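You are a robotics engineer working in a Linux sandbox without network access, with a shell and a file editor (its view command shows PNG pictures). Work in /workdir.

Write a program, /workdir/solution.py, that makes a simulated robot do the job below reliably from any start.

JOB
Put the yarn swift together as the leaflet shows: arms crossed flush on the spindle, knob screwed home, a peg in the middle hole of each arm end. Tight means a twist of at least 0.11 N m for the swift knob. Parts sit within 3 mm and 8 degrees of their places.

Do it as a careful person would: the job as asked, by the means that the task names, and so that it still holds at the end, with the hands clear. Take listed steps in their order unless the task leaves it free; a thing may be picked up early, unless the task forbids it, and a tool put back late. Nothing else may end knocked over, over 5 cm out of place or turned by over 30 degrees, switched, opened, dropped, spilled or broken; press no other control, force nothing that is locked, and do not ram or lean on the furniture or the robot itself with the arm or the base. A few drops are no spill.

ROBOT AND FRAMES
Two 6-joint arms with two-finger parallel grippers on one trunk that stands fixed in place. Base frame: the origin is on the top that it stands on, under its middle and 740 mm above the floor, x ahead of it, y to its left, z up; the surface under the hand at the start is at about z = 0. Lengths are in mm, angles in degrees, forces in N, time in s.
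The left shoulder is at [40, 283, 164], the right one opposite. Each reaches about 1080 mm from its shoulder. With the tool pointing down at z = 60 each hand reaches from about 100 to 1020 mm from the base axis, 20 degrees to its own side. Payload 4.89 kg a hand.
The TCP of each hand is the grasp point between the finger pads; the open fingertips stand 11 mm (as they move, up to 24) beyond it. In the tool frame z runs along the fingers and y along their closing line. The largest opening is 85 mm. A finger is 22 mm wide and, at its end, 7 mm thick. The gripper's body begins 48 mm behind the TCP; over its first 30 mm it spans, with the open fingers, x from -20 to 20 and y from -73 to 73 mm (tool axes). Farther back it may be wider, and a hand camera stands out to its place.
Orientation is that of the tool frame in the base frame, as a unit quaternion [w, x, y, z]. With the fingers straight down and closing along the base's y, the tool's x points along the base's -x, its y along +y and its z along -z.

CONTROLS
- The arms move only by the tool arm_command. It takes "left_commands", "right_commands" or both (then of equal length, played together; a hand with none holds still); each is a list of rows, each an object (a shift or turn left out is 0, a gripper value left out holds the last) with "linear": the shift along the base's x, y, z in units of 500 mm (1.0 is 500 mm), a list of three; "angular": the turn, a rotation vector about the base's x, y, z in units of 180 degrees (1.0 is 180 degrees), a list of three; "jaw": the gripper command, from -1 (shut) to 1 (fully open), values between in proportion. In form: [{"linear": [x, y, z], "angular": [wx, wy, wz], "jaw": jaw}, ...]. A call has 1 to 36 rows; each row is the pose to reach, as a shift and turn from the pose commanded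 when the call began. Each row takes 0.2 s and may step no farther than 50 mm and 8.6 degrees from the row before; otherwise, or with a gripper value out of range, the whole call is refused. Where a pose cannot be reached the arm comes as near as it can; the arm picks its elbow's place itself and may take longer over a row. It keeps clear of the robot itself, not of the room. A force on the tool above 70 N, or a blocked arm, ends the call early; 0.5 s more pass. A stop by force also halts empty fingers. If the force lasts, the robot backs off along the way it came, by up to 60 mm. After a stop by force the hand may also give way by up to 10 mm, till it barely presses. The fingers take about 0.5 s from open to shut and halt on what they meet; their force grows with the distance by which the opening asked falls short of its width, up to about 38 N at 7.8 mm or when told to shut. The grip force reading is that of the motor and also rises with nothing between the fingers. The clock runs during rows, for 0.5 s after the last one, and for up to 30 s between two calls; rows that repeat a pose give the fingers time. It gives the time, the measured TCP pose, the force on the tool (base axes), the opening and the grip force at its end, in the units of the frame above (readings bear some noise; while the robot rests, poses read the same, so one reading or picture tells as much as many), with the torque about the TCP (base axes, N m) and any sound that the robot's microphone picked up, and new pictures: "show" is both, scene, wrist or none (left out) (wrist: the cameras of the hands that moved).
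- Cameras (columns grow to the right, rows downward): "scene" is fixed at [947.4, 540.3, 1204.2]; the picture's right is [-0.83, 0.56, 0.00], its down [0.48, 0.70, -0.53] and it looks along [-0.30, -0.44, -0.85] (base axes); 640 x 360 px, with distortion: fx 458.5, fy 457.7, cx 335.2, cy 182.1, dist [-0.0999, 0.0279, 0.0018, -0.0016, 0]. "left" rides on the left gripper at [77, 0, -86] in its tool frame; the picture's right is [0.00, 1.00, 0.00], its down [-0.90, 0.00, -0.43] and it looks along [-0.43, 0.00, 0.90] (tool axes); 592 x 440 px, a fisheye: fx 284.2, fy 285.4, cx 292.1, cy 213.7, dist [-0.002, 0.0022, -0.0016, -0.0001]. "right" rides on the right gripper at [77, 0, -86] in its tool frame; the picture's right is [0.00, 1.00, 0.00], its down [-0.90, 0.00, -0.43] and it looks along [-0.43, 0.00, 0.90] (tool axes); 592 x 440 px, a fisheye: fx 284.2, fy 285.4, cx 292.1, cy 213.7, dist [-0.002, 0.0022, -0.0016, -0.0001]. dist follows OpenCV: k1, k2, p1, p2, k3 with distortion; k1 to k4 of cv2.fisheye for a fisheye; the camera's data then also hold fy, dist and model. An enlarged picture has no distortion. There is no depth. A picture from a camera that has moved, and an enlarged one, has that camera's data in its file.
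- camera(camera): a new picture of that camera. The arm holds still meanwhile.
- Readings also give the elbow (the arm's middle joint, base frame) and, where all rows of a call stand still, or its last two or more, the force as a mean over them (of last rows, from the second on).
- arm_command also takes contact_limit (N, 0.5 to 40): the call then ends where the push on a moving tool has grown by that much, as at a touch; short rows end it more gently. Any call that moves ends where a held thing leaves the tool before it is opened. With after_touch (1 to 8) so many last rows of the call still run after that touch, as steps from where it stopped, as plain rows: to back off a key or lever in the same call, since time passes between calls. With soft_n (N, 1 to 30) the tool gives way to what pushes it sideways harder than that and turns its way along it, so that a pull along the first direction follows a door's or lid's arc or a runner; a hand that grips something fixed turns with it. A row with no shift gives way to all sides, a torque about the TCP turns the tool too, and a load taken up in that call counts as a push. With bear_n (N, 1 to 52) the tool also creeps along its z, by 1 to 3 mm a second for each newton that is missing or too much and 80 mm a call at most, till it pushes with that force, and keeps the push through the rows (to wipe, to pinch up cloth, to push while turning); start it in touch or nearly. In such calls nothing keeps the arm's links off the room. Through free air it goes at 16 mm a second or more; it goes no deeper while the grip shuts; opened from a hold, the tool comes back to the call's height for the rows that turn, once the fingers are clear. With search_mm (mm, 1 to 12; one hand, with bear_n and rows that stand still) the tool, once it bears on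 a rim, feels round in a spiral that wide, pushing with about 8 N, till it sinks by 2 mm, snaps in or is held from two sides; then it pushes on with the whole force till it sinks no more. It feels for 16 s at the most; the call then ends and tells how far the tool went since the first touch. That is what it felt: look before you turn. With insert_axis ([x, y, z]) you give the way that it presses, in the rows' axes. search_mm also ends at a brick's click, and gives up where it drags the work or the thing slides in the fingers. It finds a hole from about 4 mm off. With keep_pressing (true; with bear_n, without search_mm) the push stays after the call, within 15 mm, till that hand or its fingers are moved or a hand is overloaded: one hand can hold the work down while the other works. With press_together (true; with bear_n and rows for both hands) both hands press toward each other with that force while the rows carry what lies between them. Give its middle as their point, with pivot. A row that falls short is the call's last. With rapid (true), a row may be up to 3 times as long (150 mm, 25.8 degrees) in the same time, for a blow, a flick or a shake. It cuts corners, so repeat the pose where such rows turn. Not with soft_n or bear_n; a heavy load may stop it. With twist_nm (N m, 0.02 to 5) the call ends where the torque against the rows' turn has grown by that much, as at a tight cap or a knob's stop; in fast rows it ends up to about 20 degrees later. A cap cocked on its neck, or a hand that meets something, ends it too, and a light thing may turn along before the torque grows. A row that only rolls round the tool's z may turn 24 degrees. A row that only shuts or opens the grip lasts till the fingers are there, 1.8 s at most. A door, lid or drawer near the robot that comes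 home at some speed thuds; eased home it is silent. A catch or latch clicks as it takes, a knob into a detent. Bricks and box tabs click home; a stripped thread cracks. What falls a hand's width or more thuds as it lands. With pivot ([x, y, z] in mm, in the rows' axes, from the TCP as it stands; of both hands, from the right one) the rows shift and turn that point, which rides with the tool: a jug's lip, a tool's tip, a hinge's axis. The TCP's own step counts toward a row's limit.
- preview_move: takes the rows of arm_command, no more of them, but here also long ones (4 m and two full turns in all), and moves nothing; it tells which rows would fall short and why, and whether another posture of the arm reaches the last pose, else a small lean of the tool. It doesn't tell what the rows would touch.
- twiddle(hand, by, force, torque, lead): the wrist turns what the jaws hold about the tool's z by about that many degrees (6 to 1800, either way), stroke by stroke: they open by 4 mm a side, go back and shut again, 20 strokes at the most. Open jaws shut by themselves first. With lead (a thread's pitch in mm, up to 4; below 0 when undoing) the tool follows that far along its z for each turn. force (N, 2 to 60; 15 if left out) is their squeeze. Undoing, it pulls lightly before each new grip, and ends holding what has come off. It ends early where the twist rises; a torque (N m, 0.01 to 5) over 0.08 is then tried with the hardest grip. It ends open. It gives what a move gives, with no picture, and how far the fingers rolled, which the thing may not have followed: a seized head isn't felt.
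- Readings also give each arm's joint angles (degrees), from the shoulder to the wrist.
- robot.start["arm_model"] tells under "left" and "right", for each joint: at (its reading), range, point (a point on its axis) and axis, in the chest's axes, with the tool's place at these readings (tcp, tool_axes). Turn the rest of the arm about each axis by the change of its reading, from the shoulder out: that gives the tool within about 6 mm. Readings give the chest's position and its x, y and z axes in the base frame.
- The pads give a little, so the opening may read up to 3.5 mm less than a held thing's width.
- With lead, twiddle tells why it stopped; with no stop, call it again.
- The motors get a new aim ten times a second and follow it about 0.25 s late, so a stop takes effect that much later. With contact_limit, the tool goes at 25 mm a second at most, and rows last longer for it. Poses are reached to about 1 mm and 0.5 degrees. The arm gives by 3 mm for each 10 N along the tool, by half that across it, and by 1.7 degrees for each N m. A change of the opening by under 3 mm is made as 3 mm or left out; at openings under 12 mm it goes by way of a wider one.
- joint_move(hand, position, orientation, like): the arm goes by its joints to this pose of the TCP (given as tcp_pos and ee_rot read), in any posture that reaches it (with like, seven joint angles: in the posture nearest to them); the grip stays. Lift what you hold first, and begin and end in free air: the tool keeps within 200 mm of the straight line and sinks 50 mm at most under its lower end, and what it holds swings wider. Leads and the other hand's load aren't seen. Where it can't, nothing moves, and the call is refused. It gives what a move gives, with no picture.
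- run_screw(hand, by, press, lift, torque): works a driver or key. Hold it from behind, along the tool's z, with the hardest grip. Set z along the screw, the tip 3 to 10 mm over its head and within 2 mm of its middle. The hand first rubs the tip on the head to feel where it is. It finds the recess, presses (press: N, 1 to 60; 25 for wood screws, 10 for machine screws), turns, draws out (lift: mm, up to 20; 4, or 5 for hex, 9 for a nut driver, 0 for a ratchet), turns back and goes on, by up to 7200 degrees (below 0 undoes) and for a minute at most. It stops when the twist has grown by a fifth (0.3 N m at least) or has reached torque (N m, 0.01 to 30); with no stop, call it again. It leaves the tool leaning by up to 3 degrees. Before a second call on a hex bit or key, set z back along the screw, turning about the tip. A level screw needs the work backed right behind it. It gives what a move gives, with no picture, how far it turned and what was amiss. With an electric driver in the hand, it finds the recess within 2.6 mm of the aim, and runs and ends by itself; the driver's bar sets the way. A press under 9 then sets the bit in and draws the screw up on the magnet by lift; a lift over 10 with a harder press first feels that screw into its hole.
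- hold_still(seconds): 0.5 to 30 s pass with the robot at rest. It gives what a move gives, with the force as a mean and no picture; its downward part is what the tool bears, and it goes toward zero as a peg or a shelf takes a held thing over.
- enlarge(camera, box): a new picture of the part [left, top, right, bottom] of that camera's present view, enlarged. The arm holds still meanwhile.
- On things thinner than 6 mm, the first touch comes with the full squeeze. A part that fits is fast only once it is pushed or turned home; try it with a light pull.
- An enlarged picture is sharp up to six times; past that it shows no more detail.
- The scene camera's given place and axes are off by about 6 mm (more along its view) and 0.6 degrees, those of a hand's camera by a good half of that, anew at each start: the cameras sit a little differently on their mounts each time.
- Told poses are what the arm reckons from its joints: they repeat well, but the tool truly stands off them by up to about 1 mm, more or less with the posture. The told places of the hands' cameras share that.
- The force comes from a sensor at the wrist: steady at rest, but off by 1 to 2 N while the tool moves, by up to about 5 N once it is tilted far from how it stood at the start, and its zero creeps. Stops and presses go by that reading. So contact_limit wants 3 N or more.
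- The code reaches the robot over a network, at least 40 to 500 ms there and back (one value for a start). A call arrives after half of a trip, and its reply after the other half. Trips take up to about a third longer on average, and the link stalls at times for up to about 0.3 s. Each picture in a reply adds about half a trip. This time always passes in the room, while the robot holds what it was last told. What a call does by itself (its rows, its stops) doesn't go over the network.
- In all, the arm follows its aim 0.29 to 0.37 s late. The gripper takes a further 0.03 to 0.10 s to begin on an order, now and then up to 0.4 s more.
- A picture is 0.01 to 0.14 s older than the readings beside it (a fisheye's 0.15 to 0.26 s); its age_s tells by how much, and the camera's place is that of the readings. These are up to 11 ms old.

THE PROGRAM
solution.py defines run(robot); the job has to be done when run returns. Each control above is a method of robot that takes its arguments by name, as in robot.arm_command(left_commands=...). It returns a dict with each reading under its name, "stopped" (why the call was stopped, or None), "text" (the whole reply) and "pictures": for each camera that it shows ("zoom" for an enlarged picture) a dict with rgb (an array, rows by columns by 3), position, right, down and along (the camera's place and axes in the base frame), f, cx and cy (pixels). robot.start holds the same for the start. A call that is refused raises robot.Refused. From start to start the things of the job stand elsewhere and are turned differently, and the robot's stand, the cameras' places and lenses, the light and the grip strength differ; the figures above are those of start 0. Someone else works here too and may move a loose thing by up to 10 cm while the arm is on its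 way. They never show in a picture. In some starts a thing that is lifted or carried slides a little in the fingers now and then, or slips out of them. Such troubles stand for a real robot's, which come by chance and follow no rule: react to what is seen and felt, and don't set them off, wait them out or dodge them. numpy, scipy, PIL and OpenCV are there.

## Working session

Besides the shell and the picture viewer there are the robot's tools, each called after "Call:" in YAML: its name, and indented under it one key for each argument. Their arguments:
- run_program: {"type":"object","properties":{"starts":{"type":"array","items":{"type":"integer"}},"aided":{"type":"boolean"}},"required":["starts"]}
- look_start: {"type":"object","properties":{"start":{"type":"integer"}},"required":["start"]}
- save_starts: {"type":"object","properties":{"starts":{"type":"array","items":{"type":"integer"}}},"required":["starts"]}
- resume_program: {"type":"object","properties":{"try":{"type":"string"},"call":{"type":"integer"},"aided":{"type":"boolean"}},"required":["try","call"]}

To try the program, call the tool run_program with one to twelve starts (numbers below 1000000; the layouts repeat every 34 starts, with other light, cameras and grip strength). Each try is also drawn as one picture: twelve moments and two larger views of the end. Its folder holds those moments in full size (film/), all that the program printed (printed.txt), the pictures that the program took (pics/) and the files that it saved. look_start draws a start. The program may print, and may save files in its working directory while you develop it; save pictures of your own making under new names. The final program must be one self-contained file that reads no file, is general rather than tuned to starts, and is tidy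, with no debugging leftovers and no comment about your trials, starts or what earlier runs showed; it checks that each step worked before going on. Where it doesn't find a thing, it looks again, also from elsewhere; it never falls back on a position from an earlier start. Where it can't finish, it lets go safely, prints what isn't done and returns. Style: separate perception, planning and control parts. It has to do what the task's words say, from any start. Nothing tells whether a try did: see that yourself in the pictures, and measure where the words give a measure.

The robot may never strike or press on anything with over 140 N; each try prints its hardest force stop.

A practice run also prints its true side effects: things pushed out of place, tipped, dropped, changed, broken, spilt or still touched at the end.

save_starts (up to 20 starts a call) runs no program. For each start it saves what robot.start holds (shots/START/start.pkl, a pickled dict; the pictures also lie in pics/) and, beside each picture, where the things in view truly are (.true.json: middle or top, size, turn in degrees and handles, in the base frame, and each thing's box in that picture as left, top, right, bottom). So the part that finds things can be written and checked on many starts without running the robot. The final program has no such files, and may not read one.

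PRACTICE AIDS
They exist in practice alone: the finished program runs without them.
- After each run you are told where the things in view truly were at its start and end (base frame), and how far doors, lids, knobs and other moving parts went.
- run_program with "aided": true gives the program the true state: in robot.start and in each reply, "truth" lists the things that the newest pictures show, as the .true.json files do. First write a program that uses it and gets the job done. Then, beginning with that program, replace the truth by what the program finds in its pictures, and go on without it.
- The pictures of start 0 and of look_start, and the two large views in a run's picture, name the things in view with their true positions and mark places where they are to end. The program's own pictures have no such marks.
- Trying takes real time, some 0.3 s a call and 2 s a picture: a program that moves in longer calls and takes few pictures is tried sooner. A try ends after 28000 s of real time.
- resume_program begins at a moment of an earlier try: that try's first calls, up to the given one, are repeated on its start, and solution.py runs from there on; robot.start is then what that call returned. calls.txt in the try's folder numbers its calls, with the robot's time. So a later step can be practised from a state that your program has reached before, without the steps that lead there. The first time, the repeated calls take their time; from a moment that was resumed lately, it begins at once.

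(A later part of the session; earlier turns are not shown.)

Call:
run_program:
  starts: [1020,1021,1022,1024,1026,1027,1028,1029,1030,1031,1032,1034]

```text
start 1020: the program ran to its end; ended at 718 s after 349 calls; force stops 0; side effects: none; picture: runs/029_start1020/film.png
truly, at the start (base frame, mm): swift stand middle [483.0, -63.0, 31.0], turned -79.0 degrees; pale arm middle [494.0, -302.0, 27.0], turned 173.0 degrees; dark arm middle [494.0, -431.0, 22.0], turned 2.0 degrees; swift peg middle [436.0, 209.0, 55.0], turned 100.0 degrees; swift peg middle [423.0, 287.0, 55.0], turned 100.0 degrees; swift peg middle [510.0, 221.0, 55.0], turned 100.0 degrees; swift peg middle [497.0, 300.0, 55.0], turned 100.0 degrees; swift knob middle [612.0, 253.0, 30.0], turned 134.0 degrees; swift peg board middle [503.0, 260.0, 9.0], turned 100.0 degrees; swift arm board middle [490.0, -337.0, 9.0], turned 83.0 degrees; swift leaflet middle [201.0, 14.0, 133.0], turned 90.0 degrees
truly, at the end (base frame, mm): swift stand middle [482.0, -58.0, 31.0], turned -81.0 degrees; pale arm middle [482.0, -58.0, 41.0], turned -171.0 degrees; dark arm middle [482.0, -58.0, 41.0], turned -81.0 degrees; swift peg middle [501.0, -190.0, 87.0], turned 118.0 degrees; swift peg middle [614.0, -37.0, 87.0], turned -161.0 degrees; swift peg middle [350.0, -79.0, 87.0], turned 38.0 degrees; swift peg middle [461.0, 74.0, 87.0], turned 109.0 degrees; swift knob middle [482.0, -58.0, 63.0], turned -167.0 degrees
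The swift is put together.

start 1021: the program ran to its end; ended at 794 s after 357 calls; force stops 0; side effects: none; picture: runs/029_start1021/film.png
truly, at the start (base frame, mm): swift stand middle [536.0, -49.0, 31.0], turned 80.0 degrees; pale arm middle [485.0, -271.0, 24.0], turned -15.0 degrees; dark arm middle [482.0, -396.0, 27.0], turned -180.0 degrees; swift peg middle [404.0, 201.0, 55.0], turned 91.0 degrees; swift peg middle [403.0, 281.0, 55.0], turned 91.0 degrees; swift peg middle [479.0, 202.0, 55.0], turned 91.0 degrees; swift peg middle [478.0, 282.0, 55.0], turned 91.0 degrees; swift knob middle [592.0, 190.0, 30.0], turned -8.0 degrees; swift arm board middle [482.0, -361.0, 9.0], turned 90.0 degrees; swift peg board middle [478.0, 242.0, 9.0], turned 91.0 degrees
truly, at the end (base frame, mm): swift stand middle [534.0, -47.0, 31.0], turned 79.0 degrees; pale arm middle [534.0, -47.0, 41.0], turned -11.0 degrees; dark arm middle [534.0, -47.0, 41.0], turned -102.0 degrees; swift peg middle [561.0, 83.0, 87.0], turned 97.0 degrees; swift peg middle [665.0, -74.0, 87.0], turned 109.0 degrees; swift peg middle [507.0, -178.0, 87.0], turned 83.0 degrees; swift peg middle [403.0, -21.0, 87.0], turned -11.0 degrees; swift knob middle [534.0, -47.0, 63.0], turned 75.0 degrees
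Setback: the peg slipped out of the fingers
The swift is put together.

start 1022: the program ran to its end; ended at 678 s after 347 calls; force stops 0; side effects: none; picture: runs/029_start1022/film.png
truly, at the start (base frame, mm): swift stand middle [457.0, -5.0, 31.0], turned -25.0 degrees; pale arm middle [486.0, -290.0, 27.0], turned -179.0 degrees; dark arm middle [488.0, -360.0, 27.0], turned -179.0 degrees; swift peg middle [432.0, 215.0, 55.0], turned 91.0 degrees; swift peg middle [430.0, 295.0, 55.0], turned 91.0 degrees; swift peg middle [507.0, 217.0, 55.0], turned 91.0 degrees; swift peg middle [505.0, 297.0, 55.0], turned 91.0 degrees; swift knob middle [578.0, 326.0, 30.0], turned -17.0 degrees; swift peg board middle [506.0, 257.0, 9.0], turned 91.0 degrees; swift arm board middle [487.0, -325.0, 9.0], turned 91.0 degrees
truly, at the end (base frame, mm): swift stand middle [456.0, -4.0, 31.0], turned -25.0 degrees; pale arm middle [455.0, -4.0, 41.0], turned -116.0 degrees; dark arm middle [455.0, -4.0, 41.0], turned 154.0 degrees; swift peg middle [396.0, -123.0, 87.0], turned 64.0 degrees; swift peg middle [336.0, 54.0, 87.0], turned 155.0 degrees; swift peg middle [575.0, -62.0, 87.0], turned 165.0 degrees; swift peg middle [512.0, 117.0, 87.0], turned 67.0 degrees; swift knob middle [456.0, -4.0, 63.0], turned 111.0 degrees
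The swift is put together.

start 1024: the program ran to its end; ended at 776 s after 354 calls; force stops 0; side effects: none; picture: runs/029_start1024/film.png
truly, at the start (base frame, mm): swift stand middle [475.0, -94.0, 31.0], turned -146.0 degrees; pale arm middle [469.0, -348.0, 27.0], turned -179.0 degrees; dark arm middle [469.0, -418.0, 27.0], turned -179.0 degrees; swift peg middle [352.0, 184.0, 55.0], turned 71.0 degrees; swift peg middle [378.0, 259.0, 55.0], turned 71.0 degrees; swift peg middle [423.0, 159.0, 55.0], turned 71.0 degrees; swift peg middle [449.0, 235.0, 55.0], turned 71.0 degrees; swift knob middle [510.0, 208.0, 30.0], turned -171.0 degrees; swift arm board middle [469.0, -383.0, 9.0], turned 91.0 degrees; swift peg board middle [436.0, 197.0, 9.0], turned 71.0 degrees
truly, at the end (base frame, mm): swift stand middle [473.0, -93.0, 31.0], turned -146.0 degrees; pale arm middle [473.0, -93.0, 41.0], turned -146.0 degrees; dark arm middle [473.0, -93.0, 41.0], turned 124.0 degrees; swift peg middle [584.0, -18.0, 87.0], turned 35.0 degrees; swift peg middle [548.0, -203.0, 87.0], turned 45.0 degrees; swift peg middle [362.0, -168.0, 87.0], turned 35.0 degrees; swift peg middle [397.0, 18.0, 87.0], turned 105.0 degrees; swift knob middle [473.0, -93.0, 63.0], turned 3.0 degrees
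The swift is put together.

start 1026: the program ran to its end; ended at 745 s after 345 calls; force stops 0; side effects: none; picture: runs/029_start1026/film.png
truly, at the start (base frame, mm): swift stand middle [496.0, 7.0, 31.0], turned -99.0 degrees; pale arm middle [510.0, -300.0, 27.0], turned 174.0 degrees; dark arm middle [503.0, -369.0, 27.0], turned 174.0 degrees; swift peg middle [437.0, 213.0, 55.0], turned 107.0 degrees; swift peg middle [413.0, 289.0, 55.0], turned 107.0 degrees; swift peg middle [509.0, 235.0, 55.0], turned 107.0 degrees; swift peg middle [485.0, 311.0, 55.0], turned 107.0 degrees; swift knob middle [583.0, 330.0, 30.0], turned -74.0 degrees; swift peg board middle [497.0, 273.0, 9.0], turned 107.0 degrees; swift arm board middle [507.0, -335.0, 9.0], turned 84.0 degrees; swift leaflet middle [217.0, 24.0, 133.0], turned 94.0 degrees
truly, at the end (base frame, mm): swift stand middle [496.0, 10.0, 31.0], turned -99.0 degrees; pale arm middle [496.0, 9.0, 41.0], turned 172.0 degrees; dark arm middle [496.0, 9.0, 41.0], turned -99.0 degrees; swift peg middle [476.0, -123.0, 87.0], turned 108.0 degrees; swift peg middle [629.0, -10.0, 87.0], turned 9.0 degrees; swift peg middle [364.0, 29.0, 87.0], turned 9.0 degrees; swift peg middle [516.0, 142.0, 87.0], turned 99.0 degrees; swift knob middle [496.0, 10.0, 63.0], turned 77.0 degrees
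The swift is put together.

start 1027: the program ran to its end; ended at 791 s after 389 calls; force stops 0; side effects: none; picture: runs/029_start1027/film.png
truly, at the start (base frame, mm): swift stand middle [485.0, -63.0, 31.0], turned 31.0 degrees; pale arm middle [445.0, -380.0, 27.0], turned 159.0 degrees; dark arm middle [421.0, -463.0, 27.0], turned -11.0 degrees; swift peg middle [359.0, 157.0, 55.0], turned 97.0 degrees; swift peg middle [349.0, 236.0, 55.0], turned 97.0 degrees; swift peg middle [433.0, 166.0, 55.0], turned 97.0 degrees; swift peg middle [424.0, 245.0, 55.0], turned 97.0 degrees; swift knob middle [606.0, 150.0, 12.0], turned 175.0 degrees; swift peg board middle [428.0, 206.0, 9.0], turned 97.0 degrees; swift arm board middle [432.0, -413.0, 9.0], turned 69.0 degrees; swift leaflet middle [170.0, -11.0, 133.0], turned 86.0 degrees
truly, at the end (base frame, mm): swift stand middle [481.0, -60.0, 31.0], turned 31.0 degrees; pale arm middle [481.0, -60.0, 41.0], turned -149.0 degrees; dark arm middle [481.0, -60.0, 41.0], turned -59.0 degrees; swift peg middle [596.0, 9.0, 87.0], turned 59.0 degrees; swift peg middle [550.0, -174.0, 87.0], turned 68.0 degrees; swift peg middle [367.0, -129.0, 87.0], turned 69.0 degrees; swift peg middle [412.0, 54.0, 87.0], turned 129.0 degrees; swift knob middle [481.0, -60.0, 63.0], turned 164.0 degrees
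The swift is put together.

start 1028: the program ran to its end; ended at 843 s after 256 calls; force stops 0; side effects: none; picture: runs/029_start1028/film.png
truly, at the start (base frame, mm): swift stand middle [509.0, 29.0, 31.0], turned -113.0 degrees; pale arm middle [504.0, -206.0, 27.0], turned -178.0 degrees; dark arm middle [507.0, -276.0, 27.0], turned -178.0 degrees; swift peg middle [435.0, 322.0, 55.0], turned 78.0 degrees; swift peg middle [452.0, 400.0, 55.0], turned 78.0 degrees; swift peg middle [509.0, 306.0, 55.0], turned 78.0 degrees; swift peg middle [525.0, 385.0, 55.0], turned 78.0 degrees; swift knob middle [623.0, 310.0, 30.0], turned -153.0 degrees; swift arm board middle [505.0, -241.0, 9.0], turned 92.0 degrees; swift peg board middle [517.0, 346.0, 9.0], turned 78.0 degrees
truly, at the end (base frame, mm): swift stand middle [509.0, 29.0, 31.0], turned -113.0 degrees; pale arm middle [504.0, -206.0, 27.0], turned -178.0 degrees; dark arm middle [507.0, -276.0, 27.0], turned -178.0 degrees; swift peg middle [435.0, 322.0, 55.0], turned 78.0 degrees; swift peg middle [452.0, 400.0, 55.0], turned 78.0 degrees; swift peg middle [509.0, 306.0, 55.0], turned 78.0 degrees; swift peg middle [525.0, 385.0, 55.0], turned 78.0 degrees; swift knob middle [623.0, 310.0, 30.0], turned -153.0 degrees
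No pale arm is in sight.
Setback: the arms cannot be turned
No pale arm is in sight.
Setback: the arms cannot be turned
No pale arm is in sight.
Setback: the arms cannot be turned
Setback: the pale arm is no longer where it was
No pale arm is in sight.
Setback: the arms cannot be turned
No pale arm is in sight.
Setback: the arms cannot be turned
No pale arm is in sight.
Setback: the arms cannot be turned
No pale arm is in sight.
Setback: the arms cannot be turned
Not done: pale arm, dark arm, knob, peg, peg, peg, peg

start 1029: the program ran to its end; ended at 382 s after 189 calls; force stops 0; side effects: none; picture: runs/029_start1029/film.png
truly, at the start (base frame, mm): swift stand middle [521.0, -69.0, 31.0], turned 9.0 degrees; pale arm middle [454.0, -389.0, 27.0], turned 176.0 degrees; dark arm middle [447.0, -477.0, 27.0], turned -177.0 degrees; swift peg middle [384.0, 141.0, 55.0], turned 104.0 degrees; swift peg middle [365.0, 219.0, 55.0], turned 104.0 degrees; swift peg middle [457.0, 159.0, 55.0], turned 104.0 degrees; swift peg middle [438.0, 237.0, 55.0], turned 104.0 degrees; swift knob middle [524.0, 165.0, 30.0], turned -73.0 degrees; swift leaflet middle [173.0, -110.0, 133.0], turned 90.0 degrees; swift peg board middle [447.0, 198.0, 9.0], turned 104.0 degrees; swift arm board middle [452.0, -424.0, 9.0], turned 86.0 degrees
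truly, at the end (base frame, mm): swift stand middle [522.0, -68.0, 31.0], turned 9.0 degrees; pale arm middle [522.0, -68.0, 41.0], turned -30.0 degrees; dark arm middle [447.0, -477.0, 27.0], turned -177.0 degrees; swift peg middle [384.0, 141.0, 55.0], turned 104.0 degrees; swift peg middle [365.0, 219.0, 55.0], turned 104.0 degrees; swift peg middle [457.0, 159.0, 55.0], turned 104.0 degrees; swift peg middle [438.0, 237.0, 55.0], turned 104.0 degrees; swift knob middle [524.0, 165.0, 30.0], turned -73.0 degrees
No dark arm is in sight.
No dark arm is in sight.
No dark arm is in sight.
No dark arm is in sight.
Not done: dark arm, knob, peg, peg, peg, peg

start 1030: the program ran to its end; ended at 847 s after 351 calls; force stops 0; side effects: none; picture: runs/029_start1030/film.png
truly, at the start (base frame, mm): swift stand middle [466.0, -79.0, 31.0], turned -163.0 degrees; pale arm middle [514.0, -397.0, 27.0], turned -179.0 degrees; dark arm middle [515.0, -467.0, 27.0], turned -179.0 degrees; swift peg middle [432.0, 156.0, 55.0], turned 85.0 degrees; swift peg middle [438.0, 236.0, 55.0], turned 85.0 degrees; swift peg middle [506.0, 150.0, 55.0], turned 85.0 degrees; swift peg middle [513.0, 230.0, 55.0], turned 85.0 degrees; swift knob middle [586.0, 253.0, 30.0], turned 97.0 degrees; swift peg board middle [510.0, 190.0, 9.0], turned 85.0 degrees; swift arm board middle [515.0, -432.0, 9.0], turned 91.0 degrees; swift leaflet middle [182.0, -16.0, 133.0], turned 84.0 degrees
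truly, at the end (base frame, mm): swift stand middle [465.0, -77.0, 31.0], turned -164.0 degrees; pale arm middle [465.0, -77.0, 41.0], turned -163.0 degrees; dark arm middle [465.0, -77.0, 41.0], turned 107.0 degrees; swift peg middle [503.0, -206.0, 87.0], turned 111.0 degrees; swift peg middle [427.0, 51.0, 87.0], turned 102.0 degrees; swift peg middle [337.0, -115.0, 87.0], turned 32.0 degrees; swift peg middle [593.0, -39.0, 87.0], turned 12.0 degrees; swift knob middle [465.0, -77.0, 63.0], turned -117.0 degrees
The swift is put together.

start 1031: the program ran to its end; ended at 682 s after 348 calls; force stops 0; side effects: none; picture: runs/029_start1031/film.png
truly, at the start (base frame, mm): swift stand middle [511.0, -57.0, 31.0], turned 156.0 degrees; pale arm middle [516.0, -306.0, 27.0], turned 173.0 degrees; dark arm middle [507.0, -375.0, 27.0], turned 173.0 degrees; swift peg middle [435.0, 209.0, 55.0], turned 96.0 degrees; swift peg middle [427.0, 288.0, 55.0], turned 96.0 degrees; swift peg middle [510.0, 217.0, 55.0], turned 96.0 degrees; swift peg middle [501.0, 296.0, 55.0], turned 96.0 degrees; swift knob middle [566.0, 296.0, 30.0], turned -99.0 degrees; swift peg board middle [506.0, 257.0, 9.0], turned 96.0 degrees; swift arm board middle [512.0, -340.0, 9.0], turned 83.0 degrees; swift leaflet middle [179.0, -50.0, 133.0], turned 96.0 degrees
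truly, at the end (base frame, mm): swift stand middle [512.0, -58.0, 31.0], turned 156.0 degrees; pale arm middle [512.0, -58.0, 41.0], turned 152.0 degrees; dark arm middle [513.0, -58.0, 41.0], turned -119.0 degrees; swift peg middle [630.0, -122.0, 87.0], turned 168.0 degrees; swift peg middle [577.0, 59.0, 87.0], turned 68.0 degrees; swift peg middle [448.0, -175.0, 87.0], turned 88.0 degrees; swift peg middle [394.0, 3.0, 88.0], turned 163.0 degrees; swift knob middle [512.0, -58.0, 63.0], turned 27.0 degrees
The swift is put together.

start 1032: the program ran to its end; ended at 933 s after 448 calls; force stops 0; side effects: none; picture: runs/029_start1032/film.png
truly, at the start (base frame, mm): swift stand middle [495.0, -12.0, 31.0], turned -164.0 degrees; pale arm middle [498.0, -276.0, 27.0], turned 177.0 degrees; dark arm middle [495.0, -346.0, 27.0], turned 177.0 degrees; swift peg middle [431.0, 208.0, 55.0], turned 95.0 degrees; swift peg middle [425.0, 288.0, 55.0], turned 95.0 degrees; swift peg middle [506.0, 214.0, 55.0], turned 95.0 degrees; swift peg middle [500.0, 294.0, 55.0], turned 95.0 degrees; swift knob middle [581.0, 239.0, 30.0], turned 72.0 degrees; swift peg board middle [503.0, 254.0, 9.0], turned 95.0 degrees; swift arm board middle [496.0, -311.0, 9.0], turned 87.0 degrees; swift leaflet middle [209.0, 75.0, 133.0], turned 90.0 degrees
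truly, at the end (base frame, mm): swift stand middle [495.0, -11.0, 31.0], turned -164.0 degrees; pale arm middle [495.0, -11.0, 41.0], turned -165.0 degrees; dark arm middle [495.0, -11.0, 41.0], turned 105.0 degrees; swift peg middle [529.0, -141.0, 87.0], turned 120.0 degrees; swift peg middle [460.0, 118.0, 87.0], turned 110.0 degrees; swift peg middle [624.0, 25.0, 87.0], turned 158.0 degrees; swift peg middle [366.0, -46.0, 87.0], turned 20.0 degrees; swift knob middle [495.0, -11.0, 63.0], turned 138.0 degrees
Setback: the knob is no longer where it was
Setback: the knob is no longer where it was
Setback: the peg slipped out of the fingers
The swift is put together.

start 1034: the program ran to its end; ended at 723 s after 348 calls; force stops 0; side effects: none; picture: runs/029_start1034/film.png
truly, at the start (base frame, mm): swift stand middle [529.0, -97.0, 31.0], turned 127.0 degrees; pale arm middle [498.0, -328.0, 27.0], turned -174.0 degrees; dark arm middle [505.0, -398.0, 27.0], turned -174.0 degrees; swift peg middle [422.0, 195.0, 55.0], turned 92.0 degrees; swift peg middle [420.0, 275.0, 55.0], turned 92.0 degrees; swift peg middle [497.0, 198.0, 55.0], turned 92.0 degrees; swift peg middle [495.0, 278.0, 55.0], turned 92.0 degrees; swift knob middle [616.0, 209.0, 30.0], turned 81.0 degrees; swift arm board middle [501.0, -363.0, 9.0], turned 96.0 degrees; swift peg board middle [496.0, 238.0, 9.0], turned 92.0 degrees; swift leaflet middle [225.0, 81.0, 133.0], turned 87.0 degrees
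truly, at the end (base frame, mm): swift stand middle [529.0, -97.0, 31.0], turned 127.0 degrees; pale arm middle [530.0, -97.0, 41.0], turned -143.0 degrees; dark arm middle [529.0, -97.0, 41.0], turned 127.0 degrees; swift peg middle [637.0, -17.0, 87.0], turned 59.0 degrees; swift peg middle [609.0, -204.0, 87.0], turned 67.0 degrees; swift peg middle [423.0, -177.0, 87.0], turned 59.0 degrees; swift peg middle [449.0, 10.0, 87.0], turned 129.0 degrees; swift knob middle [529.0, -97.0, 63.0], turned -101.0 degrees
The swift is put together.
```

```bash
cd /workdir && ls && ls runs | tail -15 && wc -l src/*.py && cat runs/029_start1028/printed.txt && cat runs/029_start1029/printed.txt && ls runs/029_start1028/pics | head -50
```

```text
D.pkl
build.py
cases.py
colstat.py
cs.py
devlib.py
dv.py
geo.py
geo2.py
geofit.py
kn.py
leaflets.pkl
lint.py
mont.py
moves.py
old
pics
rp.py
runs
seg.sh
shots
sm.py
sol.py
solution.py
src
st.py
start0
t1.py
t10.py
t2.py
t3.py
t4.py
t5.py
t6.py
t7.py
t8.py
t9.py
tab.py
tmp
028_start231
028_start25
028_start33
029_start1020
029_start1021
029_start1022
029_start1024
029_start1026
029_start1027
029_start1028
029_start1029
029_start1030
029_start1031
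029_start1032
029_start1034
   386 src/a_model.py
   525 src/b_see.py
   556 src/c_plan.py
   661 src/d_ctl.py
    27 src/drop.py
    15 src/force.py
    73 src/hook.py
    20 src/probe.py
    15 src/roll.py
  2278 total
No pale arm is in sight.
Setback: the arms cannot be turned
No pale arm is in sight.
Setback: the arms cannot be turned
No pale arm is in sight.
Setback: the arms cannot be turned
Setback: the pale arm is no longer where it was
No pale arm is in sight.
Setback: the arms cannot be turned
No pale arm is in sight.
Setback: the arms cannot be turned
No pale arm is in sight.
Setback: the arms cannot be turned
No pale arm is in sight.
Setback: the arms cannot be turned
Not done: pale arm, dark arm, knob, peg, peg, peg, peg
No dark arm is in sight.
No dark arm is in sight.
No dark arm is in sight.
No dark arm is in sight.
Not done: dark arm, knob, peg, peg, peg, peg
000_left.json
000_left.png
000_right.json
000_right.png
000_scene.json
000_scene.png
004_left.json
004_left.png
006_left.json
006_left.png
009_zoom.json
009_zoom.png
011_zoom.json
011_zoom.png
015_zoom.json
015_zoom.png
018_zoom.json
018_zoom.png
022_right.json
022_right.png
025_right.json
025_right.png
028_zoom.json
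028_zoom.png
030_zoom.json
030_zoom.png
034_zoom.json
034_zoom.png
037_zoom.json
037_zoom.png
039_right.json
039_right.png
042_right.json
042_right.png
045_zoom.json
045_zoom.png
047_zoom.json
047_zoom.png
050_right.json
050_right.png
052_right.json
052_right.png
055_zoom.json
055_zoom.png
057_zoom.json
057_zoom.png
061_left.json
061_left.png
063_left.json
063_left.png
```

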